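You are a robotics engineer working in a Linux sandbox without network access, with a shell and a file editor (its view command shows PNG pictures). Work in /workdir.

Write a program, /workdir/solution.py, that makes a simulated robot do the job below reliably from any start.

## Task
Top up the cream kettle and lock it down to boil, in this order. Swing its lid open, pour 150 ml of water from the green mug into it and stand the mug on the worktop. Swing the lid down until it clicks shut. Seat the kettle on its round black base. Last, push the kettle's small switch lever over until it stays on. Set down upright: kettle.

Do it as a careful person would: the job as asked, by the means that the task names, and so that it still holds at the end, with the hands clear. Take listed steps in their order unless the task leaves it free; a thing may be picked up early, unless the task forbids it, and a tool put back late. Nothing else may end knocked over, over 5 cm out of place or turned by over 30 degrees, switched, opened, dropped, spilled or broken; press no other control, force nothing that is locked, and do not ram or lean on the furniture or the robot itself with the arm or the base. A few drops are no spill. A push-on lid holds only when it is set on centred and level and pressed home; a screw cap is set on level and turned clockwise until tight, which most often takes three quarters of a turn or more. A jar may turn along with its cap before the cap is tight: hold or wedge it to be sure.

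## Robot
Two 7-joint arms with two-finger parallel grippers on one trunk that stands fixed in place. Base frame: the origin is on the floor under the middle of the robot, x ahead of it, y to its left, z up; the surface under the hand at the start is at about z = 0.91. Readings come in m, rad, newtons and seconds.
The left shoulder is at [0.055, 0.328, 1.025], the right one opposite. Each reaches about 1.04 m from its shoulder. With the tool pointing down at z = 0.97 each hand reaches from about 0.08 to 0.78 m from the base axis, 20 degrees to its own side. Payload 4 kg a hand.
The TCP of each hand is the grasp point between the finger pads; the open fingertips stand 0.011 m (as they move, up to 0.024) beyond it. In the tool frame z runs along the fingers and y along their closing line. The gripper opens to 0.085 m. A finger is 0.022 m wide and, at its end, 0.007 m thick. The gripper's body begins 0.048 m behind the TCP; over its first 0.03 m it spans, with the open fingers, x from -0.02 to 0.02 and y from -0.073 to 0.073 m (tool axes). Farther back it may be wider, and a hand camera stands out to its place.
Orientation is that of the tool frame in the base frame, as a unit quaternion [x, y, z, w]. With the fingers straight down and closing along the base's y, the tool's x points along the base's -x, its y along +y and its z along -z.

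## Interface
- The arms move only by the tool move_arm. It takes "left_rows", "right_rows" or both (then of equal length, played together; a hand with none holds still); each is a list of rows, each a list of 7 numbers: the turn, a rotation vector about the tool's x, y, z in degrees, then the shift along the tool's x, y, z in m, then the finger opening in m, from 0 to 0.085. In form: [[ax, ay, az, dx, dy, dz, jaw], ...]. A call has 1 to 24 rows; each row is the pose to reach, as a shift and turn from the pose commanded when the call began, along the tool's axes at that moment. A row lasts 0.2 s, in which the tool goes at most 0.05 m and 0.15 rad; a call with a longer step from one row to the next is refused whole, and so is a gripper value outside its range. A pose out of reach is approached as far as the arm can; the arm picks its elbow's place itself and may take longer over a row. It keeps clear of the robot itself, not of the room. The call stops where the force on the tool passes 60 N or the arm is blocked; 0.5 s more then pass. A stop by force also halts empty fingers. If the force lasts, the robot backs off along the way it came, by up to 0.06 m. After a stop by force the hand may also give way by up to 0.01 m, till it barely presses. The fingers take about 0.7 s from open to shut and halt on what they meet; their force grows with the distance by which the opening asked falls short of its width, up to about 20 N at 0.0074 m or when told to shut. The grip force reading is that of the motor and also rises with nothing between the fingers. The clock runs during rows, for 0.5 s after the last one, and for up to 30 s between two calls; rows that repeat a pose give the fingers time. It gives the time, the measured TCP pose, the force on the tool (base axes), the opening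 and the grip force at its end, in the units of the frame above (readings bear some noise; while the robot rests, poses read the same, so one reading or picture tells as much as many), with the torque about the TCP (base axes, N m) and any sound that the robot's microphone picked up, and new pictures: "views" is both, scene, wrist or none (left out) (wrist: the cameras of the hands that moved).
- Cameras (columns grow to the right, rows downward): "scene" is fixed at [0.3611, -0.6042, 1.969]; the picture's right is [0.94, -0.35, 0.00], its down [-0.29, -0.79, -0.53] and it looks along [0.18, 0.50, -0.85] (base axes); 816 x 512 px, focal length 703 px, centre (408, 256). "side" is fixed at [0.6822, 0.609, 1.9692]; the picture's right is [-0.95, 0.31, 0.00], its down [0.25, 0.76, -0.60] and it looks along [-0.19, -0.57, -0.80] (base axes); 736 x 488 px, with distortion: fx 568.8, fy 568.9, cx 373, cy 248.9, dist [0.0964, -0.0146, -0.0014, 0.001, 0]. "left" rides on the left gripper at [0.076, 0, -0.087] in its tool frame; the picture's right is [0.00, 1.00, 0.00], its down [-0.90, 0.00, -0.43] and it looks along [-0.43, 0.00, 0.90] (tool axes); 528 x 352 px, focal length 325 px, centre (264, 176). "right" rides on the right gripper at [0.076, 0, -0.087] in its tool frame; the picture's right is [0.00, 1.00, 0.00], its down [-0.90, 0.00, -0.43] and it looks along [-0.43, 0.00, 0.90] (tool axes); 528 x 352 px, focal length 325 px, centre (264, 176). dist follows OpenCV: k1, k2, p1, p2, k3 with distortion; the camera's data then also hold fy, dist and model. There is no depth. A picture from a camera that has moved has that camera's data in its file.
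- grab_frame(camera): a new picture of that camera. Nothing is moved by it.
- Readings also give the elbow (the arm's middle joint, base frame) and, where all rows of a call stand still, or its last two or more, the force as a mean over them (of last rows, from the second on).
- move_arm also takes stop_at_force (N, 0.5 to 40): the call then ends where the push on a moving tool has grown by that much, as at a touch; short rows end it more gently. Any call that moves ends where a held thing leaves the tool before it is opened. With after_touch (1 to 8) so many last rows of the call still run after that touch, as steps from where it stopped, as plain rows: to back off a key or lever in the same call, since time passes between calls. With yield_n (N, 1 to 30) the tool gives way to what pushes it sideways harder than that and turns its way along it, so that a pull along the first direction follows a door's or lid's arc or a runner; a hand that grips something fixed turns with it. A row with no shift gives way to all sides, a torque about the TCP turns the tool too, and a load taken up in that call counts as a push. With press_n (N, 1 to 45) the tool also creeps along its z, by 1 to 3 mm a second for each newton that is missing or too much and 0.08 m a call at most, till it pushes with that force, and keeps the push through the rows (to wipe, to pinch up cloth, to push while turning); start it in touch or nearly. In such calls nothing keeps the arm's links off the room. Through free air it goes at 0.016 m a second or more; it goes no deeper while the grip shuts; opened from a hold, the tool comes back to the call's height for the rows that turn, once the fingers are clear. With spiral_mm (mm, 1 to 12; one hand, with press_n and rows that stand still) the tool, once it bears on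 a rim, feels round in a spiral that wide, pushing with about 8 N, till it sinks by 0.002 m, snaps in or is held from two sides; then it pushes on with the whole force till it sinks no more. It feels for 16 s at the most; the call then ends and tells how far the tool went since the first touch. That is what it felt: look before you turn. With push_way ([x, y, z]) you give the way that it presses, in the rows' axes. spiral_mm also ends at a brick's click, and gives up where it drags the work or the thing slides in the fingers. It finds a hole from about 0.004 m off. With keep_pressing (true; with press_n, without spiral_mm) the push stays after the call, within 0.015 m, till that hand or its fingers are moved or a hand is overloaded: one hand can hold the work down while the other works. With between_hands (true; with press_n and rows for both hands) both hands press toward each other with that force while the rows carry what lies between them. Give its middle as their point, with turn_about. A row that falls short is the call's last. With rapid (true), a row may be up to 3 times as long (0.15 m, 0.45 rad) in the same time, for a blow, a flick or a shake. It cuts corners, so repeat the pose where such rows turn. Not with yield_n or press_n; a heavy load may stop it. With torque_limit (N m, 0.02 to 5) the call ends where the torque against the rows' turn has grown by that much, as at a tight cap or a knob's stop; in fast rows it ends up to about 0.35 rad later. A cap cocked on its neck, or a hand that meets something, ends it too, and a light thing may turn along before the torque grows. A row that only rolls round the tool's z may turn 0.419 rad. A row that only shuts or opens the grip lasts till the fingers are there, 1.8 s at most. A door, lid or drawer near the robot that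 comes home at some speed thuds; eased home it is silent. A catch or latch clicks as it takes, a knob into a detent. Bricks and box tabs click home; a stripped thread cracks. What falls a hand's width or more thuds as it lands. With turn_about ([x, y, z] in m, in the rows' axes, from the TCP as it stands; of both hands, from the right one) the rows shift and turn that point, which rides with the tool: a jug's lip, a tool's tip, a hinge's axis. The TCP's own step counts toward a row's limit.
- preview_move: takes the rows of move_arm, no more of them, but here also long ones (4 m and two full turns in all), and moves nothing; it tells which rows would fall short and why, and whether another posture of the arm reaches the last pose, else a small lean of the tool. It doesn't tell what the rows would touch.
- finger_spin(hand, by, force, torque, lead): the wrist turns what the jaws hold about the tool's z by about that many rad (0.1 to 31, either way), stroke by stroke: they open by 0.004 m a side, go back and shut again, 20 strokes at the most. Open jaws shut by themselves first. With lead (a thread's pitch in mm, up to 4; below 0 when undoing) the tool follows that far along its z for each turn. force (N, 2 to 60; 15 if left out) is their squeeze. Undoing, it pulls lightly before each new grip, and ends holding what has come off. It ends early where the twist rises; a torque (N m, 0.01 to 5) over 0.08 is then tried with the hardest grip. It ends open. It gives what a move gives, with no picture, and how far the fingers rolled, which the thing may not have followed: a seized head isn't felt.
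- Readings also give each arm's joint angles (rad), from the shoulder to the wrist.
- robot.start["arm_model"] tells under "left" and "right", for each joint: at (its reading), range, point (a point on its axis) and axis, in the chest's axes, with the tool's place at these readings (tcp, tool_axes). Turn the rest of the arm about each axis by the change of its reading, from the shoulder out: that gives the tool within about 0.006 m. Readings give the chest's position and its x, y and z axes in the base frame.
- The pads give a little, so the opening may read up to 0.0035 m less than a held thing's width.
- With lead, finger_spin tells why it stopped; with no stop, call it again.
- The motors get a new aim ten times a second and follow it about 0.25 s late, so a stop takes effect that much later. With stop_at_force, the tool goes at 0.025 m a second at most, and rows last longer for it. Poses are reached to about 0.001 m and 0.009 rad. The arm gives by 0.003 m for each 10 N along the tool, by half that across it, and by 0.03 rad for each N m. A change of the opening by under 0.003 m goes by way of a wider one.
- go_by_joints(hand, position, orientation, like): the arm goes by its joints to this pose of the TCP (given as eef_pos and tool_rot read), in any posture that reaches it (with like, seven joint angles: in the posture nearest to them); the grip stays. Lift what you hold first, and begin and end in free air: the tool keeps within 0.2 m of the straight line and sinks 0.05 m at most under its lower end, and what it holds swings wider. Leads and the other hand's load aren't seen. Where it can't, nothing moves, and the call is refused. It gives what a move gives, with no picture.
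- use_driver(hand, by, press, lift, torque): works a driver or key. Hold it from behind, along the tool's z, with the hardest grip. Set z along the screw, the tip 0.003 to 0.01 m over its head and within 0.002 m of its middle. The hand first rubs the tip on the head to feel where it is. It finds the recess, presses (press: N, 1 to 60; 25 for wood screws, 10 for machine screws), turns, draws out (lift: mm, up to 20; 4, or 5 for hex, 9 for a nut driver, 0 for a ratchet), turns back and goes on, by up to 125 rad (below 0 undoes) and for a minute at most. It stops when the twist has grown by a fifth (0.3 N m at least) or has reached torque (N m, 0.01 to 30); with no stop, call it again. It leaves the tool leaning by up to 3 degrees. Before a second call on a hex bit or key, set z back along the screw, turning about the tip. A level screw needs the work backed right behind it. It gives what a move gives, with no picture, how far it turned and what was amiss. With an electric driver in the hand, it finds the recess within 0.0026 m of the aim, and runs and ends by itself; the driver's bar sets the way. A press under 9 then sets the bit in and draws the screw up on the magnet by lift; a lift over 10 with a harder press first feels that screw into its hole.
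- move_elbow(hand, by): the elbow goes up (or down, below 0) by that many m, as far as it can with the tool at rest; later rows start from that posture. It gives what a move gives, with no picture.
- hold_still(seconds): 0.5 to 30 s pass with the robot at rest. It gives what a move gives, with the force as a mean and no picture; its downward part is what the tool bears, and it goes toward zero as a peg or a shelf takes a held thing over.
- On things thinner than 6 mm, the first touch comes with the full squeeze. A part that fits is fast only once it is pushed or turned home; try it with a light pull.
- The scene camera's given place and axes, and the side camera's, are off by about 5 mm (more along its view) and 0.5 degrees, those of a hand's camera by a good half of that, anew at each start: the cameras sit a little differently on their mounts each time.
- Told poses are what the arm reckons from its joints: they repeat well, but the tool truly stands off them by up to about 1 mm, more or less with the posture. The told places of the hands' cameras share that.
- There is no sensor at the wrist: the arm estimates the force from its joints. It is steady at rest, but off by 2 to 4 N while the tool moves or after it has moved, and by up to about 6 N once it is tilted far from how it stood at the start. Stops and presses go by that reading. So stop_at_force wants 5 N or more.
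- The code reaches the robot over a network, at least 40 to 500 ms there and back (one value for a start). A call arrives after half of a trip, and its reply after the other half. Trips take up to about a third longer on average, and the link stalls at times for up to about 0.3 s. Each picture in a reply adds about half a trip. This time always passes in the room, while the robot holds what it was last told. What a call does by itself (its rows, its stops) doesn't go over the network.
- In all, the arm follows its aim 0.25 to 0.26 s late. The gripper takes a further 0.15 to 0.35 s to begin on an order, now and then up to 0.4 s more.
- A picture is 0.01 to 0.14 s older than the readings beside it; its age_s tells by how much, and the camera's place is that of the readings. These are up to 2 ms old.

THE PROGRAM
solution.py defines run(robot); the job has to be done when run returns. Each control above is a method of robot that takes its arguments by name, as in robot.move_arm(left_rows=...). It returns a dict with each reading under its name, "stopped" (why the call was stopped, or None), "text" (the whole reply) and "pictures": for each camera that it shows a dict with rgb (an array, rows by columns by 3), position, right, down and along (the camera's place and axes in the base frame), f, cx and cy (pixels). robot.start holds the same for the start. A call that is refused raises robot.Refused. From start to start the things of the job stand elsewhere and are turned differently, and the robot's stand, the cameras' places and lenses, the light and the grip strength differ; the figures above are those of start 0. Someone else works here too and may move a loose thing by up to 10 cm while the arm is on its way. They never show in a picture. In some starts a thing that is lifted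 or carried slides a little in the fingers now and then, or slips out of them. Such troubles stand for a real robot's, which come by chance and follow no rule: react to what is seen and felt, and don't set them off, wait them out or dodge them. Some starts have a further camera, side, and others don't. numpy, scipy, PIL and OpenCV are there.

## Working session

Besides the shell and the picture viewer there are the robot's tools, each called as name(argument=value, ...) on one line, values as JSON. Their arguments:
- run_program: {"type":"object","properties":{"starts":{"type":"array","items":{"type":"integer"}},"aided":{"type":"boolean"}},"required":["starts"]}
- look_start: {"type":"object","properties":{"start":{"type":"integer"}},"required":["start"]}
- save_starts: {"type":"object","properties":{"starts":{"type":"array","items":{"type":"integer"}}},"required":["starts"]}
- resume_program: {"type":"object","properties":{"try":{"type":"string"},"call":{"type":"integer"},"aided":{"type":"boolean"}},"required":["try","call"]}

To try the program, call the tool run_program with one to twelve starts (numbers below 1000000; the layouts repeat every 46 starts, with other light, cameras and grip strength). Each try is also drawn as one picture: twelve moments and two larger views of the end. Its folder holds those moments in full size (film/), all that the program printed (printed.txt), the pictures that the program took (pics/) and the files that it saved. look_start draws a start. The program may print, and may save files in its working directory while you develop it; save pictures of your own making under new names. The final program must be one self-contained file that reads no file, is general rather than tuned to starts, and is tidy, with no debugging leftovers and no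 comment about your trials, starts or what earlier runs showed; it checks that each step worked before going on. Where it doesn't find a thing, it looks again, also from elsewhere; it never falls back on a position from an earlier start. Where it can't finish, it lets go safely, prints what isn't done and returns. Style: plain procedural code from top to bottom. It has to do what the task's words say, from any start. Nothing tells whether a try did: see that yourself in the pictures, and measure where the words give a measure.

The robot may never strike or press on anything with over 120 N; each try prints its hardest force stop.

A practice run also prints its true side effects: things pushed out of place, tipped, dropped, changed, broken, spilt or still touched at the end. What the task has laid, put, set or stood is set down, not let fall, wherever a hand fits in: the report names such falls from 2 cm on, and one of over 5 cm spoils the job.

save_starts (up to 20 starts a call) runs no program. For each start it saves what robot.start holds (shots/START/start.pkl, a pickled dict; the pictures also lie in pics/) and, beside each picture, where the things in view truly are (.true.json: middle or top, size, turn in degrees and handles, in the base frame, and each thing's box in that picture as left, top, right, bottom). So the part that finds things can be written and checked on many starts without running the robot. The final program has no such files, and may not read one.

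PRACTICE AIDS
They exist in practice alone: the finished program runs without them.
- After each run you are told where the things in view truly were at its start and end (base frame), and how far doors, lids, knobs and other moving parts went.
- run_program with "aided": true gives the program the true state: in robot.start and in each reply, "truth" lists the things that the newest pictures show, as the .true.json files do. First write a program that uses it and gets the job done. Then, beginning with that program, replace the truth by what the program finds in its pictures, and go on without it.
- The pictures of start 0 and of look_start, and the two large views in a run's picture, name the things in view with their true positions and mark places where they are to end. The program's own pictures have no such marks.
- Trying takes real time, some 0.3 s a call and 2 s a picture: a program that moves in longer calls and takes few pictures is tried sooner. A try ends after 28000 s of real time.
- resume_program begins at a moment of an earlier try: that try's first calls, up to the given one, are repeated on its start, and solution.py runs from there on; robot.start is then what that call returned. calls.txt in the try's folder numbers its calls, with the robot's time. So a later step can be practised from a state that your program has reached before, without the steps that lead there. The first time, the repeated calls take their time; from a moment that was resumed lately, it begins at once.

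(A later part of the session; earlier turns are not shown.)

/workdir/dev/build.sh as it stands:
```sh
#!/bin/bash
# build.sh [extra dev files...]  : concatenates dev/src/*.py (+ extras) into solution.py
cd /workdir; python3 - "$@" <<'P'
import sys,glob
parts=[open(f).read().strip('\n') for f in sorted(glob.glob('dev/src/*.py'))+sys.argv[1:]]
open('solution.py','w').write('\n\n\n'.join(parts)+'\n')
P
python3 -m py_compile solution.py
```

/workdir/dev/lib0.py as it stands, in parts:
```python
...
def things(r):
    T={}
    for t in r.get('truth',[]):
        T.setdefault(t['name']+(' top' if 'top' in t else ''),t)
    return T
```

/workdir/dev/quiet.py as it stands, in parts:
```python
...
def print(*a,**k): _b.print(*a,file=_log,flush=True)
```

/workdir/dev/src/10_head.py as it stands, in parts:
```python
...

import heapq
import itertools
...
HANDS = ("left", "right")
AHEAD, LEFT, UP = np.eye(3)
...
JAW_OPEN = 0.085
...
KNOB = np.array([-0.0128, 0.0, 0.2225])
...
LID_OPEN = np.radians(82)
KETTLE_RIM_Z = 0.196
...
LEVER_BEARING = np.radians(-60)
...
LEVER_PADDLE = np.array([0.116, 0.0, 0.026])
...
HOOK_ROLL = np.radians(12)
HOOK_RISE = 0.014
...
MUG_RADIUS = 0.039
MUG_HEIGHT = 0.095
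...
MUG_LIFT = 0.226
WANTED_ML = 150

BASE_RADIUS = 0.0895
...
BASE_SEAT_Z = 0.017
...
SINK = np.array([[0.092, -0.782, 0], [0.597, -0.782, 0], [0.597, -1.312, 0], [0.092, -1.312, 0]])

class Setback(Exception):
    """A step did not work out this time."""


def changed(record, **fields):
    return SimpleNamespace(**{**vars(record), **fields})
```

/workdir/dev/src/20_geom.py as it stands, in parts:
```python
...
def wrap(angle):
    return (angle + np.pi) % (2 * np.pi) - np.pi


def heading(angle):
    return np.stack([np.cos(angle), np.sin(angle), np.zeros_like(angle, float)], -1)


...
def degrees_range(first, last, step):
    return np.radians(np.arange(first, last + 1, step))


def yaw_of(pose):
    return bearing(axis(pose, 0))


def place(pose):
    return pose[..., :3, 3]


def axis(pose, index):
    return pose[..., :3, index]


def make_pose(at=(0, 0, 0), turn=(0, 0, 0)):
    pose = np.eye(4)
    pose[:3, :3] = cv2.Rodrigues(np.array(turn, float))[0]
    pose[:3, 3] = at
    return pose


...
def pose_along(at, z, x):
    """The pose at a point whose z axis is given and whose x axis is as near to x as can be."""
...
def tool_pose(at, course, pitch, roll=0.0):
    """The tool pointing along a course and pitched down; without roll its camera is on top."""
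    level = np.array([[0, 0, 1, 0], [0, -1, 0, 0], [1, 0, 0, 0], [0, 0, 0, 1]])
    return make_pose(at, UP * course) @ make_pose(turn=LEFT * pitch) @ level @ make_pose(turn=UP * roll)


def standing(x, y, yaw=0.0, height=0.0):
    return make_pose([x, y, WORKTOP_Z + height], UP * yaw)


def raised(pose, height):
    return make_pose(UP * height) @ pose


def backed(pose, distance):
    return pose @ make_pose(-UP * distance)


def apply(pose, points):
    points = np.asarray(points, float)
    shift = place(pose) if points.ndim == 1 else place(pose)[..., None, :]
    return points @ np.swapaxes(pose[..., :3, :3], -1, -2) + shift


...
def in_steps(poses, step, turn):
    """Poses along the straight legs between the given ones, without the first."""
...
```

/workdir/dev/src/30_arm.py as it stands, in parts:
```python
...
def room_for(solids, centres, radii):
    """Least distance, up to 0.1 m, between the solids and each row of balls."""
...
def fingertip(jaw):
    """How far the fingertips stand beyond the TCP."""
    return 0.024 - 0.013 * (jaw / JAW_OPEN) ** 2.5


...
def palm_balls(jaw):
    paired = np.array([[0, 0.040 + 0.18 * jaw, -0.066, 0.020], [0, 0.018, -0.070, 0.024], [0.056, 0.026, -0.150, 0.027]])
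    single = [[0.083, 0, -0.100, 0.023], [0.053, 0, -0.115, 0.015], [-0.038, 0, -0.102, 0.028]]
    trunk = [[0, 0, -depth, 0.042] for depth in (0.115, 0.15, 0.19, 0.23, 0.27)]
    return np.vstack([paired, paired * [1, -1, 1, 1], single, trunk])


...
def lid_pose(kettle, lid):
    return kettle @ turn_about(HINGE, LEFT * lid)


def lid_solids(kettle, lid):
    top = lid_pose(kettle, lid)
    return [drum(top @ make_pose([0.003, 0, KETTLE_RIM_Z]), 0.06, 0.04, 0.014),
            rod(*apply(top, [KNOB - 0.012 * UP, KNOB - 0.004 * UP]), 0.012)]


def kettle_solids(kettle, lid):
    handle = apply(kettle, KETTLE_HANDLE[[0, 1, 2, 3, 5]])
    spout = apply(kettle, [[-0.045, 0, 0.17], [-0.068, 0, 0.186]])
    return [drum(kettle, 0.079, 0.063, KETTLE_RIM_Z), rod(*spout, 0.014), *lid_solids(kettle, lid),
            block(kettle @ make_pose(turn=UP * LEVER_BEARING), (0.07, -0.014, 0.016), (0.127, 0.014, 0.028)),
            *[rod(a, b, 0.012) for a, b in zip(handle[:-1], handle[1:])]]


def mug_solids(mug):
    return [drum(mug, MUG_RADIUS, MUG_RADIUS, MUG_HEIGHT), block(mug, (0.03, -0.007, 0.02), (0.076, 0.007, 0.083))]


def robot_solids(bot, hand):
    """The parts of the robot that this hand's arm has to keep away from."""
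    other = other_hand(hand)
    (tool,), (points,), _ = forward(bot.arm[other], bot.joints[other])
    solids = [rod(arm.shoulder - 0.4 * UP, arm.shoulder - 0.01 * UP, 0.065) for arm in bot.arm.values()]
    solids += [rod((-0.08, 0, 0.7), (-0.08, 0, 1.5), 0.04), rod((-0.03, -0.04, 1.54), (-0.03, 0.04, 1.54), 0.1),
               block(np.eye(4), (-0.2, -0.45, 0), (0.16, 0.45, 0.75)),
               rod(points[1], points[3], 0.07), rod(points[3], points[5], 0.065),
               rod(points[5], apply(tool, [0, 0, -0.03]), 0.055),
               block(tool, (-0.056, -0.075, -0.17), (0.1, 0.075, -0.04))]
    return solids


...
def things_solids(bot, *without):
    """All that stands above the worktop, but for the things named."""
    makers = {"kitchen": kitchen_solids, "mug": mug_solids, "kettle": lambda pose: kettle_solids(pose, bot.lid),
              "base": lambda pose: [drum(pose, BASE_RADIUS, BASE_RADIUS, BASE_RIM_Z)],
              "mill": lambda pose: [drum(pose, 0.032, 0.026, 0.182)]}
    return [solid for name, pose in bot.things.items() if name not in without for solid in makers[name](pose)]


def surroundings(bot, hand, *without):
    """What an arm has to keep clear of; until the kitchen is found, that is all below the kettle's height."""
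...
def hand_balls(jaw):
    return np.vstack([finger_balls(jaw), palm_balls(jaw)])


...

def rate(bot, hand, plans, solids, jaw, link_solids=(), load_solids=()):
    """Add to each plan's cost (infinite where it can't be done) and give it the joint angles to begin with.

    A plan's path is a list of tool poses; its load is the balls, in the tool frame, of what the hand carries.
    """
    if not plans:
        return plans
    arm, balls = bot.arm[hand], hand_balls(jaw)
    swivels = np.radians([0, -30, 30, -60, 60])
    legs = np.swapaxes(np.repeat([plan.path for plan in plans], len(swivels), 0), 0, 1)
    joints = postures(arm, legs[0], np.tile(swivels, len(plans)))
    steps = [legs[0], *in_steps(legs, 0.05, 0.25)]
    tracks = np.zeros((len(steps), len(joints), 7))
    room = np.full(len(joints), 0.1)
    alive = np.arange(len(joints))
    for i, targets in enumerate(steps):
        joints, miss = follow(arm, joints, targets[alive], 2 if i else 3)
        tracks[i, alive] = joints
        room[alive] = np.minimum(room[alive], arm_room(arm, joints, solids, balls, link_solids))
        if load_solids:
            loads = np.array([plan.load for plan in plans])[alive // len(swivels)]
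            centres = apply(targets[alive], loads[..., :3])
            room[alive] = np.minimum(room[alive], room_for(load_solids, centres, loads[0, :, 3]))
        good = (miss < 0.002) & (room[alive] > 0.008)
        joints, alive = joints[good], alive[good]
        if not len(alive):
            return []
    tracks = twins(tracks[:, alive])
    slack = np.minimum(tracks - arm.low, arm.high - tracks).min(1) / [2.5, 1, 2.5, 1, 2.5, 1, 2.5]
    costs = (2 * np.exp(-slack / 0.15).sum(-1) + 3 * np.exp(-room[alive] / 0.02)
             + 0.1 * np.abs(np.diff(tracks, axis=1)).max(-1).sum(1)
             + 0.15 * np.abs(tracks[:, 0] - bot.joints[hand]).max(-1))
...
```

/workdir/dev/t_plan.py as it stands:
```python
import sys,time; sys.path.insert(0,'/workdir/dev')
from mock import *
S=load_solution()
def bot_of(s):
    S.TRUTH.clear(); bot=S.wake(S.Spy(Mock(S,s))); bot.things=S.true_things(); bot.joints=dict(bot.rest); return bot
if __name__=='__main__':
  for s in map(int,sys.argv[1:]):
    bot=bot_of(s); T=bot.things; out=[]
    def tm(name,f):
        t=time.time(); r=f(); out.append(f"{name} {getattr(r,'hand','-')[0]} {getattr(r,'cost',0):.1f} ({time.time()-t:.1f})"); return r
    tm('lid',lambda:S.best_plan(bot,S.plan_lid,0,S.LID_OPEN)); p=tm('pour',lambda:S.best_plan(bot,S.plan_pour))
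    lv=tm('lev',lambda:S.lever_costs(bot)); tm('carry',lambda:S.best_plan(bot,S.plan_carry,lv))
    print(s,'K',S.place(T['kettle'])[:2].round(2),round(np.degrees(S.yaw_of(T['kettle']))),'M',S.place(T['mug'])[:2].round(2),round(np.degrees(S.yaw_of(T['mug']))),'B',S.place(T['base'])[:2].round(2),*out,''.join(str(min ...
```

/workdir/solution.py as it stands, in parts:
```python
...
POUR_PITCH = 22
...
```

View /workdir/start0/pics/000_scene.png

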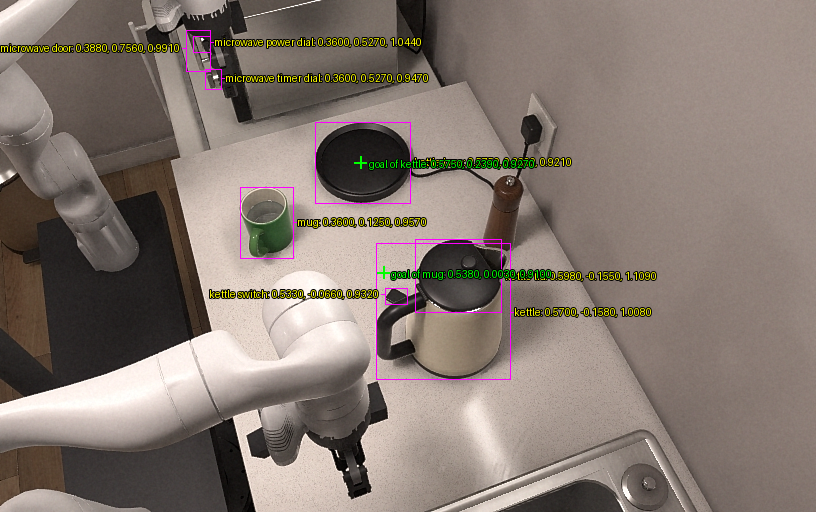

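```bash
cd /workdir; python3 - <<'P'
import re
f='dev/src/30_arm.py'; s=open(f).read()
s=s.replace('''def rate(bot, hand, plans, solids, jaw, link_solids=(), load_solids=()):
    """Add to each plan's cost (infinite where it can't be done) and give it the joint angles to begin with.

    A plan's path is a list of tool poses; its load is the balls, in the tool frame, of what the hand carries.
    """
    if not plans:
''','''def rate(bot, hand, plans, solids, jaw, link_solids=()):
    """The plans whose paths of tool poses the arm can follow, each with its cost and its first joint angles."""
    plans = [plan for plan in plans if np.isfinite(plan.cost)]
    if not plans:
''')
s=s.replace('''        if load_solids:
            loads = np.array([plan.load for plan in plans])[alive // len(swivels)]
            centres = apply(targets[alive], loads[..., :3])
            room[alive] = np.minimum(room[alive], room_for(load_solids, centres, loads[0, :, 3]))
''','')
s=s.replace('''def robot_solids(bot, hand):''','''def kettle_balls():
    foot = 0.056 * heading(degrees_range(0, 315, 45)) + 0.022 * UP
    others = [[0, 0, 0.08], [0, 0, 0.15], [-0.06, 0, 0.185], [0.12, 0, 0.06], [0.12, 0, 0.11], [0.115, 0, 0.165]]
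    lever = 0.108 * heading(LEVER_BEARING) + 0.022 * UP
    return np.column_stack([np.vstack([foot, others, lever]), [0.026] * 8 + [0.076, 0.072] + [0.024] * 5])


def mug_balls():
    ring = 0.026 * heading(degrees_range(0, 300, 60))
    centres = np.vstack([ring + 0.012 * UP, ring + 0.083 * UP, [[0, 0, 0.048], [0.055, 0, 0.04], [0.055, 0, 0.065]]])
    return np.column_stack([centres, [0.016] * 12 + [0.041, 0.022, 0.022]])


def robot_solids(bot, hand):''')
open(f,'w').write(s)
P
cat > dev/src/60_plan.py <<'E'
# ---------------------------------------------------------------- ways to do each step
# A grip is a tool pose in the frame of the thing that is gripped. Each planner gives the plans that one hand
# can carry out; a path begins with a far and a near place to look from, followed by the grip.

def new_plan(path, cost=0.0, **details):
    return SimpleNamespace(path=path, cost=cost, **details)


def cheapest(plans):
    return min(plans, key=lambda plan: plan.cost, default=new_plan([], np.inf))


def best_plan(bot, planner, *arguments, **things):
    """The cheapest plan of either hand, the other one resting, if the things named stood as given."""
    plans = []
    for hand in HANDS:
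        supposed = changed(bot, things={**bot.things, **things}, joints={**bot.rest, hand: bot.joints[hand]})
        plans += planner(supposed, hand, *arguments)
    return cheapest(plans)


def way_in(pose, distance):
    return [raised(backed(pose, distance + 0.03), 0.06), backed(pose, distance), pose]


def rooms_along(poses, balls, solids):
    return room_for(solids, apply(np.array([poses[0], *in_steps(poses, 0.03, 0.2)]), balls[:, :3]), balls[:, 3])


def passage_cost(poses, balls, solids):
    """What it costs to move a thing through the poses; it may leave a tight place but not enter one."""
    rooms = rooms_along(poses, balls, solids)
    spare = rooms.min() - min(0.008, rooms[0] - 0.004)
    return 2 * np.exp(-spare / 0.02) if spare > 0 else np.inf


def plan_lid(bot, hand, first, last):
    """Swing the lid by its knob, which pivots between the finger pads, from one angle to the other."""
    kettle, angles = bot.things["kettle"], np.linspace(first, last, 13)
    plans = []
    for course, shut, opened in itertools.product(degrees_range(0, 330, 30), (64, 90, 116), (64, 90, 116)):
        pitches = np.radians(np.interp(angles, [0, LID_OPEN], [shut, opened]))
        arc = [lid_pose(kettle, angle) @ backed(tool_pose(KNOB, course, pitch), 0.0155)
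               for angle, pitch in zip(angles, pitches)]
        plans.append(new_plan(way_in(arc[0], 0.05) + arc[1:-1] + way_in(arc[-1], 0.05)[::-1], 0.3 * abs(np.sin(course))))
    return rate(bot, hand, plans, surroundings(bot, hand, "kettle"), 0.045, kettle_solids(kettle, LID_OPEN))


def plan_slide(bot, hand, goal):
    """Slide and turn the kettle on the worktop by the top of its handle, or draw it nearer by its knob."""
    kettle = bot.things["kettle"]
    shift, short_way = place(goal) - place(kettle), wrap(yaw_of(goal) - yaw_of(kettle))
    grips = [(make_pose([0.092, 0, 0.181], AHEAD * np.radians(lean)) @ tool_pose(0 * UP, np.pi, np.radians(pitch), roll),
              abs(lean) / 80 + abs(pitch - 80) / 100)
             for pitch, lean, roll in itertools.product((55, 80, 105), (-40, -20, 0, 20, 40), (0, np.pi))]
    if abs(short_way) < 0.3 and shift @ axis(kettle, 0) < 0:
        grips += [(backed(tool_pose(KNOB, course, np.radians(pitch)), 0.0165), 3.0)
                  for course in degrees_range(-60, 60, 30) for pitch in (50, 64)]
    plans = []
    for turn in short_way + 2 * np.pi * np.array([-1, 0, 1]):
        if abs(turn) < np.radians(220):
            way = np.array([make_pose(place(kettle) + share * shift, UP * (yaw_of(kettle) + share * turn))
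                            for share in np.linspace(0, 1, 11)])
            passage = passage_cost(way, kettle_balls(), things_solids(bot, "kettle"))
            plans += [new_plan([*way_in(kettle @ grip, 0.06), *way[1:-1] @ grip, *way_in(goal @ grip, 0.06)[::-1]],
                               cost + passage, goal=goal) for grip, cost in grips]
    return rate(bot, hand, plans, surroundings(bot, hand, "kettle"), 0.05)


def mug_grip(course, pitch):
    return tool_pose([0, 0, np.interp(pitch, np.radians([20, 50]), [0.060, 0.074])], course, pitch)


@functools.cache
def courses_past_handle(pitch):
    """The courses along which the open hand can go round the mug's body."""
    return [course for course in degrees_range(-180, 165, 15)
            if rooms_along([backed(mug_grip(course, pitch), back) for back in (0, 0.02, 0.04, 0.06)],
                           hand_balls(JAW_OPEN), mug_solids(np.eye(4))[1:]).min() > 0.005]


def plan_mug_shift(bot, hand, goal):
    """Stand the mug elsewhere, lifting it no higher than it must."""
    mug, plans = bot.things["mug"], []
    ways = [np.array([raised(mug, lift), raised(goal, lift)]) for lift in (0.015, 0.045)]
    costs = [passage_cost(way, mug_balls(), things_solids(bot, "mug")) + number for number, way in enumerate(ways)]
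    for pitch in np.radians([35, 50, 65, 80]):
        for course in courses_past_handle(pitch):
            grip = mug_grip(course, pitch)
            path = [*way_in(mug @ grip, 0.07), *ways[np.argmin(costs)] @ grip, *way_in(goal @ grip, 0.07)[::-1]]
            plans.append(new_plan(path, min(costs), grip=grip, goal=goal))
    return rate(bot, hand, plans, surroundings(bot, hand, "mug"), JAW_OPEN)


def pouring_pose(kettle, direction, lip_bearing, tilt):
    """The mug tipped in a direction over the lip that lies at a bearing from its handle.

    Both its lip and its foot stay low over the kettle's mouth, since a slow trickle runs down its outside.
    """
    tilts = np.radians([0, 25, 45, 60, 72])
    ahead = np.interp(tilt, tilts, [0.010, 0.014, 0.019, 0.017, 0.019])
    foot = np.interp(tilt, tilts, [0.030, 0.018, 0.007, 0.008, 0.009])
    lip = apply(kettle, UP * (KETTLE_RIM_Z + foot + MUG_HEIGHT * np.cos(tilt))) + ahead * heading(direction)
    return (make_pose(lip, UP * direction) @ make_pose(turn=LEFT * tilt)
            @ make_pose([-MUG_RADIUS, 0, -MUG_HEIGHT], -UP * lip_bearing))


def plan_pour(bot, hand):
    """Take the mug round its body from the side and tip it into the open kettle, between the fingers."""
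    mug, kettle = bot.things["mug"], bot.things["kettle"]
    solids = surroundings(bot, hand, "mug", "kettle") + kettle_solids(kettle, LID_OPEN)
    picks, tips, plans = [], [], []
    for course in courses_past_handle(POUR_PITCH):
        grip = mug_grip(course, POUR_PITCH)
        picks.append(new_plan(way_in(mug @ grip, 0.07) + [raised(mug @ grip, MUG_LIFT)], course=course, grip=grip))
    picks = rate(bot, hand, picks, solids, JAW_OPEN)
    for side, aside in itertools.product(degrees_range(-45, 45, 15), degrees_range(-30, 30, 10)) if picks else ():
        direction = yaw_of(kettle) + side / 2 + aside
        path = [pouring_pose(kettle, direction, side, tilt) @ mug_grip(0, POUR_PITCH)
                for tilt in np.radians([80, 60, 45, 25, 0])]
        tips.append(new_plan(path, direction=direction, side=side))
    for pick, tip in itertools.product(picks, rate(bot, hand, tips, solids, JAW_OPEN)):
        lip = pick.course + tip.side
        if abs(wrap(lip)) > np.radians(69):
            plans.append(changed(pick, path=pick.path + tip.path[::-1], direction=tip.direction, lip=lip,
                                 cost=pick.cost + tip.cost + 0.3 * abs(wrap(tip.direction - lip - yaw_of(mug)))))
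    in_the_way = things_solids(bot, "mug", "kettle") + lid_solids(kettle, LID_OPEN)
    plans = [changed(plan, cost=passage_cost(plan.path[3:] @ np.linalg.inv(plan.grip), mug_balls(), in_the_way))
             for plan in sorted(plans, key=lambda plan: plan.cost)[:60]]
    return rate(bot, hand, plans, solids, JAW_OPEN)


def plan_press(bot, hand):
    """Push the lever's paddle down with the tips of the shut fingers."""
    kettle = bot.things["kettle"]
    lever = kettle @ make_pose(turn=UP * LEVER_BEARING)
    plans = []
    for aside, pitch in itertools.product(degrees_range(-90, 90, 30), np.radians([35, 50, 65])):
        tip = tool_pose(LEVER_PADDLE, np.pi + aside, pitch)
        touch = lever @ tip @ make_pose([0.011, 0, -fingertip(0)])
        near = raised(backed(touch, 0.03), 0.015)
        path = [raised(backed(near, 0.05), 0.05), near, raised(touch, 0.012), touch]
        if rooms_along(path, palm_balls(0), kettle_solids(kettle, 0)).min() > 0.012:
            plans.append(new_plan(path, 0.2 * abs(aside) + abs(pitch - np.radians(50))))
    return rate(bot, hand, plans, surroundings(bot, hand, "kettle", "base"), 0, kettle_solids(kettle, 0))


def hook_grip(side, roll):
    """Both fingers through the handle, to be spread; rolled, they bear against the handle's top and the body."""
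    rise = HOOK_RISE * roll / HOOK_ROLL
    return make_pose([0.091, 0.005 * side, 0.110 + rise], LEFT * roll) @ pose_along(0 * UP, side * LEFT, AHEAD)


def seat_pose(bot, yaw):
    return standing(*place(bot.things["base"])[:2], yaw, BASE_SEAT_Z)


def lever_costs(bot):
    """For each way that the kettle may face on its base, how hard the lever is to reach."""
    return {yaw: best_plan(bot, plan_press, kettle=seat_pose(bot, yaw)).cost for yaw in degrees_range(0, 340, 20)}


def plan_carry(bot, hand, levers):
    """Carry the kettle by its handle to the base, and turn it so that the lever can be reached there."""
    kettle = bot.things["kettle"]
    plans = []
    for (yaw, lever_cost), height in itertools.product(levers.items(), (0.045, 0.125)):
        if np.isfinite(lever_cost) and abs(wrap(yaw - yaw_of(kettle))) < np.radians(150):
            seat = seat_pose(bot, yaw)
            way = np.array([standing(*place(pose)[:2], yaw_of(pose), height) for pose in (kettle, seat)])
            cost = 0.5 * lever_cost + 4 * height + passage_cost(way, kettle_balls(), things_solids(bot, "kettle", "base"))
            for side in (-1, 1):
                slack = hook_grip(side, 0)
                path = [*way_in(kettle @ slack, 0.06), *way @ hook_grip(side, HOOK_ROLL), *way_in(seat @ slack, 0.06)[::-1]]
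                plans.append(new_plan(path, cost, side=side, yaw=yaw))
    return rate(bot, hand, plans, surroundings(bot, hand, "kettle"), 0.06)


# ---------------------------------------------------------------- where to put things

def free_spots(bot, name, wished, turns, count):
    """The poses nearest to the wished x, y and yaw at which the kettle or the mug stands free on the worktop."""
    balls, border = (kettle_balls(), 0.11) if name == "kettle" else (mug_balls(), 0.07)
    solids, corner = things_solids(bot, name), np.linalg.inv(bot.things["kitchen"])
    shifts = np.arange(-6, 7) * 0.055
    changes = np.array(list(itertools.product(shifts, shifts, turns)))
    spots = []
    for change in sorted(changes, key=lambda change: np.linalg.norm(change * [1, 1, 0.2])):
        spot = standing(*(wished + change))
        depth, across, _ = apply(corner, place(spot))
        if depth > border and SINK[0, 1] + border < across < -border and rooms_along([spot], balls, solids)[0] > 0.03:
            spots.append(spot)
        if len(spots) == count:
            break
    return spots


def first_good(options, good):
    """The first option that costs less than good, which grows as the search goes on; else the cheapest."""
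    seen = []
    for option in options:
        seen.append(option)
        if cheapest(seen).cost < good + 0.1 * len(seen):
            break
    return cheapest(seen)


def without_mug(bot):
    return changed(bot, things={name: pose for name, pose in bot.things.items() if name != "mug"})


def filling_places(bot, mug, levers, count):
    """Places for the kettle, its present one first, each with the cost of filling it there and carrying it off."""
    cleared = without_mug(bot)
    spots = [spot for spot in free_spots(cleared, "kettle", HANDY_KETTLE, (0, -0.26, 0.26), count)
             if rooms_along([spot], kettle_balls(), mug_solids(mug))[0] > 0.02]
    for number, kettle in enumerate([bot.things["kettle"], *spots]):
        cost = best_plan(bot, plan_pour, kettle=kettle, mug=mug).cost + (number > 0)
        if np.isfinite(cost):
            cost += best_plan(bot, plan_lid, 0, LID_OPEN, kettle=kettle, mug=mug).cost
            cost += 0.5 * min(best_plan(cleared, plan_carry, levers, kettle=kettle).cost, 4)
        yield new_plan([], cost, goal=kettle)


def mug_shifts(bot, levers):
    """Ways to stand the mug where it is easier to pour from, each with the cost of the filling that follows."""
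    for spot in free_spots(bot, "mug", HANDY_MUG, (0, -0.4, 0.4), 30):
        plan = best_plan(bot, plan_mug_shift, spot)
        if plan.cost < 5:
            yield changed(plan, cost=0.3 * plan.cost + 0.7 + first_good(filling_places(bot, spot, levers, 4), 6).cost)


def slides_toward(bot, goal):
    """The slide that brings the kettle to the goal, then those from whose end a second one does."""
    yield best_plan(bot, plan_slide, goal)
    for spot in free_spots(bot, "kettle", TURNING_PLACE, (0,), 6):
        for turn in degrees_range(0, 330, 30):
            stop = standing(*place(spot)[:2], yaw_of(bot.things["kettle"]) + turn)
            plan = best_plan(bot, plan_slide, stop)
            if np.isfinite(plan.cost):
                yield changed(plan, cost=plan.cost + min(best_plan(bot, plan_slide, goal, kettle=stop).cost, 8))
E
python3 - <<'P'
f='/workdir/dev/src/10_head.py'; s=open(f).read()
s=s.replace('import heapq','import functools\nimport heapq').replace('WANTED_ML = 150\n','POUR_PITCH = np.radians(22)\nWANTED_ML = 150\n')
s=s.replace('''

class Setback''','''
# Poses (x, y, yaw) that suit the arms' reach.
HANDY_KETTLE = (0.54, -0.09, np.radians(-98))
HANDY_MUG = (0.53, 0.18, np.radians(40))
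TURNING_PLACE = (0.5, -0.27, 0.0)


class Setback''')
open(f,'w').write(s)
P
cat > dev/t_arr.py <<'E'
from t_plan import *
ps=lambda T:f"({S.place(T)[0]:.2f},{S.place(T)[1]:.2f},{np.degrees(S.yaw_of(T)):.0f})"
ch=lambda p: f"{p.hand[0]}{p.cost:.1f}" if np.isfinite(p.cost) else 'XXXX'
def trial(bot,tag):
    T=bot.things; t=time.time(); out=[f"{tag} K{ps(T['kettle'])} M{ps(T['mug'])} B{ps(T['base'])[:-3]})"]
    for i in range(5):
        lv=S.lever_costs(S.without_mug(bot))
        f=S.first_good(S.filling_places(bot,T['mug'],lv,12),6)
        if f.cost>7:
            m=S.first_good(S.mug_shifts(bot,lv),7.5)
            if m.cost<f.cost: out.append(f'MUG{ch(m)}<{f.cost:.1f}'+ps(m.goal)); T['mug']=m.goal; continue
        if not np.isfinite(f.cost): out.append('NOPLACE'); break
        if f.goal is T['kettle']: break
        p=S.first_good(S.slides_toward(bot,f.goal),3)
        if not np.isfinite(p.cost): out.append('NOSLIDE'); break
        T['kettle']=p.goal; out.append('s'+ch(p)+ps(T['kettle']))
    p=S.best_plan(bot,S.plan_pour); out.append(f'f{f.cost:.1f} pour '+ch(p))
    c=S.best_plan(bot,S.plan_carry,S.lever_costs(bot)); out.append('carry '+ch(c)+'/'+ch(S.best_plan(S.without_mug(bot),S.plan_carry,lv)))
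    print(*out,f'{time.time()-t:.0f}s',flush=True)
if __name__=='__main__':
    for s in map(int,sys.argv[1:]): trial(bot_of(s),s)
E
dev/build.sh dev/dbg.py; cd dev; export OMP_NUM_THREADS=1 OPENBLAS_NUM_THREADS=1; (timeout 560 python3 t_arr.py $(seq 0 2 35) > /tmp/a0.txt 2>&1 &  timeout 560 python3 t_arr.py $(seq 1 2 35) > /tmp/a1.txt 2>&1; wait); cat /tmp/a0.txt /tmp/a1.txt | sort -n
```

```text
0 K(0.60,-0.15,-172) M(0.37,0.14,-122) B(0.57,0.24) MUGl7.5<inf(0.53,0.07,17) sr2.0(0.54,-0.09,-83) f5.4 pour r3.1 carry XXXX/l2.3 22s
1 K(0.80,-0.29,-172) M(0.46,0.06,60) B(0.78,0.17) sr2.5(0.54,-0.14,-113) f6.0 pour l3.9 carry XXXX/l2.4 12s
2 K(0.77,-0.38,58) M(0.51,0.20,46) B(0.77,0.14) sr3.6(0.50,-0.27,-2) sr1.7(0.54,-0.09,-98) f5.3 pour r3.5 carry l1.7/l1.7 13s
3 K(0.49,-0.14,-86) M(0.51,0.10,154) B(0.86,0.25) MUGl7.1<inf(0.53,0.18,40) f6.1 pour r3.1 carry XXXX/XXXX 9s
4 K(0.52,-0.25,66) M(0.59,0.25,-121) B(0.83,0.06) MUGl7.6<inf(0.53,0.18,40) sr3.6(0.56,-0.27,126) sr2.2(0.54,-0.09,-98) f5.3 pour r3.4 carry l1.8/l1.8 19s
5 K(0.56,-0.23,-149) M(0.59,0.02,-23) B(0.50,0.21) f5.5 pour l3.7 carry r3.5/l2.3 4s
6 K(0.48,-0.24,111) M(0.34,0.20,-11) B(0.75,0.20) MUGl7.5<inf(0.53,0.18,40) sl2.7(0.50,-0.27,141) sr1.8(0.54,-0.09,-98) f5.6 pour r3.4 carry l2.9/l2.4 24s
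7 K(0.49,-0.31,-110) M(0.38,0.02,-37) B(0.70,0.12) MUGl6.8<inf(0.53,0.18,40) f5.9 pour r3.2 carry XXXX/XXXX 7s
8 K(0.51,-0.33,91) M(0.39,0.06,-153) B(0.74,0.23) MUGl7.8<inf(0.48,0.18,40) sr3.1(0.50,-0.27,121) sr2.3(0.54,-0.09,-98) f5.7 pour r3.4 carry l4.3/l2.6 33s
9 K(0.57,-0.31,-178) M(0.46,0.17,13) B(0.78,0.19) MUGr7.4<inf(0.53,0.18,40) sr1.1(0.54,-0.09,-98) f5.5 pour r3.4 carry l2.8/l2.3 18s
10 K(0.61,-0.10,74) M(0.43,0.18,55) B(0.69,0.26) sr3.6(0.50,-0.27,134) sr2.0(0.54,-0.09,-98) f5.8 pour r4.0 carry l1.7/l1.7 21s
11 K(0.52,-0.36,91) M(0.35,-0.04,-71) B(0.68,0.25) sr3.5(0.50,-0.27,-179) sr2.0(0.54,-0.09,-83) f5.4 pour l3.1 carry l3.1/l2.5 12s
12 K(0.53,-0.13,-79) M(0.55,0.07,37) B(0.90,0.15) f6.3 pour r3.2 carry XXXX/XXXX 6s
13 K(0.62,-0.27,-111) M(0.46,0.21,132) B(0.64,0.00) MUGr6.3<inf(0.53,0.18,40) f5.3 pour r3.3 carry l2.0/l2.0 7s
14 K(0.56,-0.27,-47) M(0.51,0.21,-83) B(0.78,0.21) MUGl7.6<inf(0.53,0.18,40) sr1.7(0.54,-0.09,-98) f5.6 pour r3.4 carry XXXX/l2.5 17s
15 K(0.58,-0.24,60) M(0.44,0.04,7) B(0.81,0.23) sr3.5(0.50,-0.27,150) sr2.0(0.54,-0.09,-98) f5.6 pour r3.6 carry l3.0/l2.1 17s
16 K(0.58,-0.21,130) M(0.27,0.10,42) B(0.51,0.29) MUGr7.6<inf(0.53,0.12,40) sr3.1(0.54,-0.09,-83) f5.5 pour r3.2 carry XXXX/l2.3 16s
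17 K(0.62,-0.17,164) M(0.55,0.18,-64) B(0.76,0.14) MUGl7.2<inf(0.53,0.18,40) sr1.5(0.54,-0.09,-98) f5.2 pour r3.4 carry l1.7/l1.7 13s
18 K(0.81,-0.24,171) M(0.54,0.01,79) B(0.81,0.08) MUGr8.0<inf(0.53,0.23,40) sr3.0(0.54,-0.14,-83) f6.1 pour r3.0 carry XXXX/XXXX 46s
19 K(0.51,-0.31,51) M(0.52,0.02,-105) B(0.86,0.24) MUGl7.4<inf(0.53,0.18,40) sr3.3(0.50,-0.27,141) sr1.7(0.54,-0.14,-98) f5.4 pour r3.3 carry l2.4/l2.3 21s
20 K(0.70,-0.22,156) M(0.34,0.31,11) B(0.54,0.05) MUGr7.3<inf(0.53,0.23,40) sr2.0(0.60,-0.14,-98) f5.3 pour r3.3 carry l2.0/l1.9 14s
21 K(0.81,-0.21,-115) M(0.40,0.19,57) B(0.69,0.21) sr2.6(0.54,-0.14,-113) f6.0 pour r4.2 carry l1.9/l1.9 16s
22 K(0.79,-0.36,120) M(0.40,0.02,4) B(0.69,0.11) sr3.3(0.50,-0.27,150) sr2.0(0.54,-0.09,-98) f5.5 pour r3.7 carry l2.1/l1.7 13s
23 K(0.50,-0.22,70) M(0.40,0.08,165) B(0.72,0.19) MUGl7.4<inf(0.53,0.18,40) sr3.5(0.50,-0.27,-170) sr1.1(0.54,-0.09,-98) f5.2 pour r3.4 carry l2.2/l1.7 16s
24 K(0.49,-0.25,27) M(0.41,0.21,-14) B(0.69,0.08) MUGl7.2<inf(0.53,0.18,40) sr2.3(0.54,-0.09,-98) f5.3 pour r3.4 carry l1.8/l1.8 13s
25 K(0.50,-0.21,-67) M(0.44,0.27,15) B(0.91,0.08) MUGr6.7<inf(0.53,0.18,40) f5.9 pour r2.9 carry XXXX/XXXX 8s
26 K(0.63,-0.17,99) M(0.32,0.31,1) B(0.61,0.29) MUGr7.4<inf(0.48,0.12,40) sl3.3(0.50,-0.27,159) sr1.6(0.54,-0.09,-98) f5.4 pour r3.6 carry l3.2/l1.7 18s
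27 K(0.56,-0.29,-62) M(0.50,-0.01,40) B(0.73,0.15) sr2.0(0.54,-0.14,-98) f6.1 pour r4.1 carry l4.9/l2.2 12s
28 K(0.70,-0.30,31) M(0.51,0.12,109) B(0.71,0.07) MUGr7.5<8.1(0.53,0.18,40) sr3.4(0.50,-0.27,1) sr1.8(0.54,-0.09,-98) f5.6 pour r3.4 carry l2.4/l2.4 24s
29 K(0.59,-0.02,-10) M(0.32,0.20,-74) B(0.69,0.28) MUGl7.2<inf(0.48,0.18,40) sr2.4(0.54,-0.09,-98) f5.2 pour r3.5 carry l2.1/l1.7 12s
30 K(0.64,-0.30,-118) M(0.34,0.29,-20) B(0.55,0.09) MUGr6.8<inf(0.48,0.23,40) f5.6 pour r3.4 carry l2.4/l2.3 7s
31 K(0.60,-0.19,161) M(0.58,0.20,-137) B(0.80,0.12) MUGl7.3<inf(0.53,0.18,40) sr1.7(0.54,-0.09,-98) f5.2 pour r3.4 carry l1.7/l1.7 10s
32 K(0.46,-0.28,132) M(0.57,0.09,106) B(0.78,0.10) MUGr7.5<inf(0.53,0.18,40) sr2.1(0.54,-0.09,-98) f5.5 pour r3.4 carry l3.3/l2.3 14s
33 K(0.48,-0.18,-22) M(0.59,0.29,132) B(0.80,0.27) MUGl7.4<inf(0.53,0.18,40) sr1.8(0.54,-0.09,-98) f5.4 pour r3.4 carry l2.3/l2.1 14s
34 K(0.48,-0.31,-76) M(0.41,0.19,18) B(0.75,0.09) MUGr6.6<inf(0.53,0.18,40) f5.8 pour r2.9 carry XXXX/XXXX 8s
35 K(0.39,-0.35,56) M(0.38,0.09,20) B(0.64,0.07) MUGr7.2<7.7(0.48,0.18,40) sr3.3(0.50,-0.27,146) sr1.8(0.54,-0.14,-98) f5.3 pour r3.4 carry l2.0/l2.0 21s
```

```bash
cd /workdir; python3 - <<'P'
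f='/workdir/dev/src/60_plan.py'; s=open(f).read()
a=s.index('def without_mug(bot):')
s=s[:a]+'''def filling_places(bot, levers, count):
    """Places for the kettle, its present one first, each with the cost of filling it there and carrying it off."""
    for number, kettle in enumerate([bot.things["kettle"], *free_spots(bot, "kettle", HANDY_KETTLE, 0.26, count)]):
        cost = best_plan(bot, plan_pour, kettle=kettle).cost + (number > 0)
        if np.isfinite(cost):
            cost += best_plan(bot, plan_lid, 0, LID_OPEN, kettle=kettle).cost
            cost += 0.4 * min(best_plan(bot, plan_carry, levers, kettle=kettle).cost, 5)
        yield new_plan([], cost, goal=kettle)


def mug_shifts(bot, levers):
    """Ways to stand the mug where it is easier to pour from, each with the cost of the filling that follows."""
    for spot in free_spots(bot, "mug", HANDY_MUG, 0.4, 30):
        plan = best_plan(bot, plan_mug_shift, spot)
        if plan.cost < 5:
            filling = first_good(filling_places(supposing(bot, mug=spot), levers, 4), 6)
            yield changed(plan, cost=0.3 * plan.cost + 0.7 + filling.cost)


def slides_toward(bot, goal):
    """The slide that brings the kettle to the goal, then those from whose end a second one does."""
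    yield best_plan(bot, plan_slide, goal)
    for spot in free_spots(bot, "kettle", TURNING_PLACE, 0, 6):
        for turn in degrees_range(0, 330, 30):
            stop = standing(*place(spot)[:2], yaw_of(bot.things["kettle"]) + turn)
            plan = best_plan(bot, plan_slide, stop)
            if np.isfinite(plan.cost):
                yield changed(plan, cost=plan.cost + min(best_plan(bot, plan_slide, goal, kettle=stop).cost, 8))


def move_before_filling(bot):
    """The next move of the mug or the kettle that the filling calls for, or None."""
    levers = lever_costs(bot)
    filling = first_good(filling_places(bot, levers, 12), 6)
    if filling.cost > 7:
        shift = first_good(mug_shifts(bot, levers), 7.5)
        if shift.cost < filling.cost:
            return shift
    if filling.goal is not bot.things["kettle"]:
        slide = first_good(slides_toward(bot, filling.goal), 3.5)
        if np.isfinite(slide.cost):
            return slide
    return None


def moves_before_carrying(bot, levers):
    """Moves of the kettle or the mug, each with the cost of carrying the kettle to its base afterwards."""
    mug = bot.things["mug"]
    kettle_spots = free_spots(bot, "kettle", HANDY_KETTLE, 0.4, 24)
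    mug_spots = free_spots(bot, "mug", (*place(mug)[:2], yaw_of(mug)), 0, 48)[1::2]
    for spots in zip(kettle_spots, mug_spots):
        for name, spot, planner in zip(("kettle", "mug"), spots, (plan_slide, plan_mug_shift)):
            carry = best_plan(bot, plan_carry, levers, **{name: spot})
            move = best_plan(bot, planner, spot) if np.isfinite(carry.cost) else carry
            yield changed(move, cost=carry.cost + 0.4 * move.cost)
'''
s=s.replace('''def free_spots(bot, name, wished, turns, count):''','''def free_spots(bot, name, wished, turn, count):''').replace('itertools.product(shifts, shifts, turns)','itertools.product(shifts, shifts, {0, -turn, turn})')
s=s.replace('''def best_plan(bot, planner''','''def supposing(bot, **things):
    """The state as it would be if the things named stood as given, or were gone."""
    return changed(bot, things={name: pose for name, pose in {**bot.things, **things}.items() if pose is not None})


def best_plan(bot, planner''')
s=s.replace('''        supposed = changed(bot, things={**bot.things, **things}, joints={**bot.rest, hand: bot.joints[hand]})
        plans += planner(supposed, hand, *arguments)
''','''        plans += planner(changed(supposing(bot, **things), joints={**bot.rest, hand: bot.joints[hand]}), hand, *arguments)
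''')
s=s.replace('kettle=seat_pose(bot, yaw)).cost for yaw in','kettle=seat_pose(bot, yaw), mug=None).cost\n            for yaw in')
s=s.replace('cost + passage, goal=goal)','cost + passage, thing="kettle", goal=goal)').replace('min(costs), grip=grip, goal=goal)','min(costs), thing="mug", grip=grip, goal=goal)')
open(f,'w').write(s)
P
cat > dev/t_arr.py <<'E'
from t_plan import *
ps=lambda T:f"({S.place(T)[0]:.2f},{S.place(T)[1]:.2f},{np.degrees(S.yaw_of(T)):.0f})"
ch=lambda p: f"{p.hand[0]}{p.cost:.1f}" if np.isfinite(p.cost) else 'XXXX'
def trial(bot,tag):
    T=bot.things; t=time.time(); out=[f"{tag} K{ps(T['kettle'])} M{ps(T['mug'])} B{ps(T['base'])[:-3]})"]
    for i in range(5):
        m=S.move_before_filling(bot)
        if not m: break
        T[m.thing]=m.goal; out.append(m.thing[0].upper()+ch(m))
    p=S.best_plan(bot,S.plan_pour); out.append(f'lid '+ch(S.best_plan(bot,S.plan_lid,0,S.LID_OPEN))+' pour '+ch(p)); bot.lid=S.LID_OPEN
    out.append('shut '+ch(S.best_plan(bot,S.plan_lid,S.LID_OPEN,0))); bot.lid=0
    lv=S.lever_costs(bot); c=S.best_plan(bot,S.plan_carry,lv)
    if c.cost>3.6:
        m=S.first_good(S.moves_before_carrying(bot,lv),3.2)
        if m.cost<c.cost: T[m.thing]=m.goal; out.append(m.thing[0].upper()+ch(m)+ps(m.goal)); c=S.best_plan(bot,S.plan_carry,lv)
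    out.append('carry '+ch(c))
    if np.isfinite(c.cost): out.append('press '+ch(S.best_plan(bot,S.plan_press,kettle=S.seat_pose(bot,c.yaw))))
    print(*out,f'{time.time()-t:.0f}s',flush=True)
def random_bot(n):
    r=np.random.default_rng(n); bot=bot_of(int(r.integers(36))); T=bot.things; C=S.place(T['kitchen'])
    rel=lambda b,k: S.place(b.things[k])-S.place(b.things['kitchen'])
    while 1:
        for k in('kettle','mug','base'): T[k]=S.standing(*(C+REL[k][r.integers(36)])[:2]+r.normal(0,0.03,2),r.uniform(-np.pi,np.pi)*(k!='base'))
        ok=S.rooms_along([T['kettle']],S.kettle_balls(),S.things_solids(bot,'kettle'))[0]>0.01 and S.rooms_along([T['mug']],S.mug_balls(),S.things_solids(bot,'mug'))[0]>0.03
        if ok and S.place(T['kettle'])[0]<0.82 and S.place(T['base'])[0]<0.92 and S.place(T['mug'])[0]<0.66: return bot
if __name__=='__main__':
    if int(sys.argv[1])>=100:
        B=[bot_of(s) for s in range(36)]; REL={k:[S.place(b.things[k])-S.place(b.things['kitchen']) for b in B] for k in('kettle','mug','base')}
    for s in map(int,sys.argv[1:]): trial(bot_of(s) if s<100 else random_bot(s),s)
E
dev/build.sh dev/dbg.py; cd dev; export OMP_NUM_THREADS=1 OPENBLAS_NUM_THREADS=1; (timeout 570 python3 t_arr.py $(seq 0 2 35) > /tmp/a0.txt 2>&1 &  timeout 570 python3 t_arr.py $(seq 1 2 35) > /tmp/a1.txt 2>&1; wait); cat /tmp/a0.txt /tmp/a1.txt | sort -n | sed 's/ K(.*B([^)]*)//'
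```

```text
0 Ml7.8 Kr1.2 lid r1.0 pour r3.7 shut r0.9 carry l2.6 press r0.7 25s
1 Mr7.3 Kr2.6 lid r0.9 pour r3.4 shut r0.9 carry l2.7 press r0.6 21s
2 Kr3.8 Kr1.8 lid r0.9 pour r3.5 shut r0.9 carry l1.7 press r0.6 9s
3 Ml7.1 lid r1.0 pour r3.1 shut r1.0 Kr2.3(0.54,-0.09,-98) carry l2.0 press l0.8 8s
4 Ml7.4 Kr3.6 Kr2.2 lid r0.9 pour r3.4 shut r0.9 carry l1.8 press r0.6 12s
5 lid r0.6 pour l3.7 shut r0.5 carry r3.5 press r0.7 4s
6 Ml7.4 Kr3.5 lid r0.9 pour r3.4 shut r0.9 carry l2.8 press r0.7 16s
7 Ml6.8 lid r0.7 pour r3.2 shut r0.7 Kr2.2(0.54,-0.09,-98) carry l1.9 press r0.6 8s
8 Ml7.6 Kr3.1 Kr2.3 lid r0.9 pour r3.5 shut r0.9 carry l2.6 press r0.6 31s
9 Mr7.2 Kr1.2 lid r1.1 pour r3.1 shut r1.0 carry l3.0 press r0.6 15s
10 Kr3.4 Kr1.9 lid r0.9 pour r3.9 shut r0.9 carry l1.8 press r0.6 18s
11 Kr3.5 Kr2.0 lid r1.1 pour l3.1 shut r1.0 carry l3.1 press r0.6 14s
12 lid r1.1 pour r3.2 shut r1.0 Kr4.2(0.54,-0.14,-121) carry l3.8 press l0.5 8s
13 Mr6.1 lid r1.0 pour r3.3 shut r1.0 carry l2.0 press r0.6 8s
14 Ml7.4 Kr1.7 lid r0.9 pour r3.5 shut r0.9 carry l2.5 press r0.6 28s
15 Kr3.9 Kr2.5 lid r0.9 pour r3.6 shut r0.9 carry l3.0 press r0.6 19s
16 Mr7.8 Kr3.1 lid r1.1 pour r3.2 shut r1.1 carry l3.6 press r0.6 29s
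17 Ml7.0 Kr1.5 lid r0.9 pour r3.4 shut r0.9 carry l1.7 press r0.6 13s
18 Kr2.8 lid r1.2 pour l3.5 shut r1.3 carry XXXX 29s
19 Ml7.2 Kr3.8 Kr2.6 lid r0.9 pour r3.4 shut r0.9 carry l2.2 press l0.8 17s
20 Mr7.2 Kr2.0 lid r1.1 pour r3.3 shut r1.1 carry l2.0 press r0.8 14s
21 Kr2.6 lid r1.1 pour r3.8 shut r1.0 carry l2.3 press r0.6 12s
22 Kr3.5 Kr2.3 lid r0.9 pour r3.7 shut r0.9 carry l2.0 press r0.6 15s
23 Ml7.4 Kr3.6 Kr2.1 lid r0.9 pour r3.4 shut r0.9 carry l2.2 press r0.6 15s
24 Ml7.0 Kr2.3 lid r0.9 pour r3.4 shut r0.9 carry l1.8 press r0.6 14s
25 Mr6.7 lid r1.0 pour r2.9 shut r1.1 carry XXXX 12s
26 Mr7.7 Kl3.7 Kr2.0 lid r1.1 pour r3.2 shut r1.0 carry l3.5 press r1.4 33s
27 Mr7.1 Kr1.5 lid r0.9 pour r3.4 shut r0.9 carry l2.0 press r0.6 21s
28 Mr7.3 Kr3.9 Kr1.8 lid r0.9 pour r3.4 shut r0.9 carry l2.4 press r0.6 21s
29 Ml7.2 Kr2.4 lid r0.9 pour r3.5 shut r0.9 carry l2.1 press r0.7 12s
30 Mr6.5 lid r1.0 pour r3.4 shut r1.2 carry l2.4 press r0.7 9s
31 Ml7.1 Kr1.7 lid r0.9 pour r3.4 shut r0.9 carry l1.7 press r0.6 9s
32 Mr7.5 Kr2.9 lid r1.0 pour r3.1 shut r1.0 carry l3.6 press r0.6 15s
33 Ml7.2 Kr1.8 lid r0.9 pour r3.4 shut r0.9 carry l2.3 press r0.7 11s
34 Mr6.6 lid r0.9 pour r2.9 shut r1.0 Kr2.2(0.54,-0.09,-98) carry l1.8 press r0.6 9s
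35 Mr7.0 Kr3.7 Kr2.4 lid r1.0 pour r3.4 shut r0.9 carry l2.0 press r0.6 24s
```

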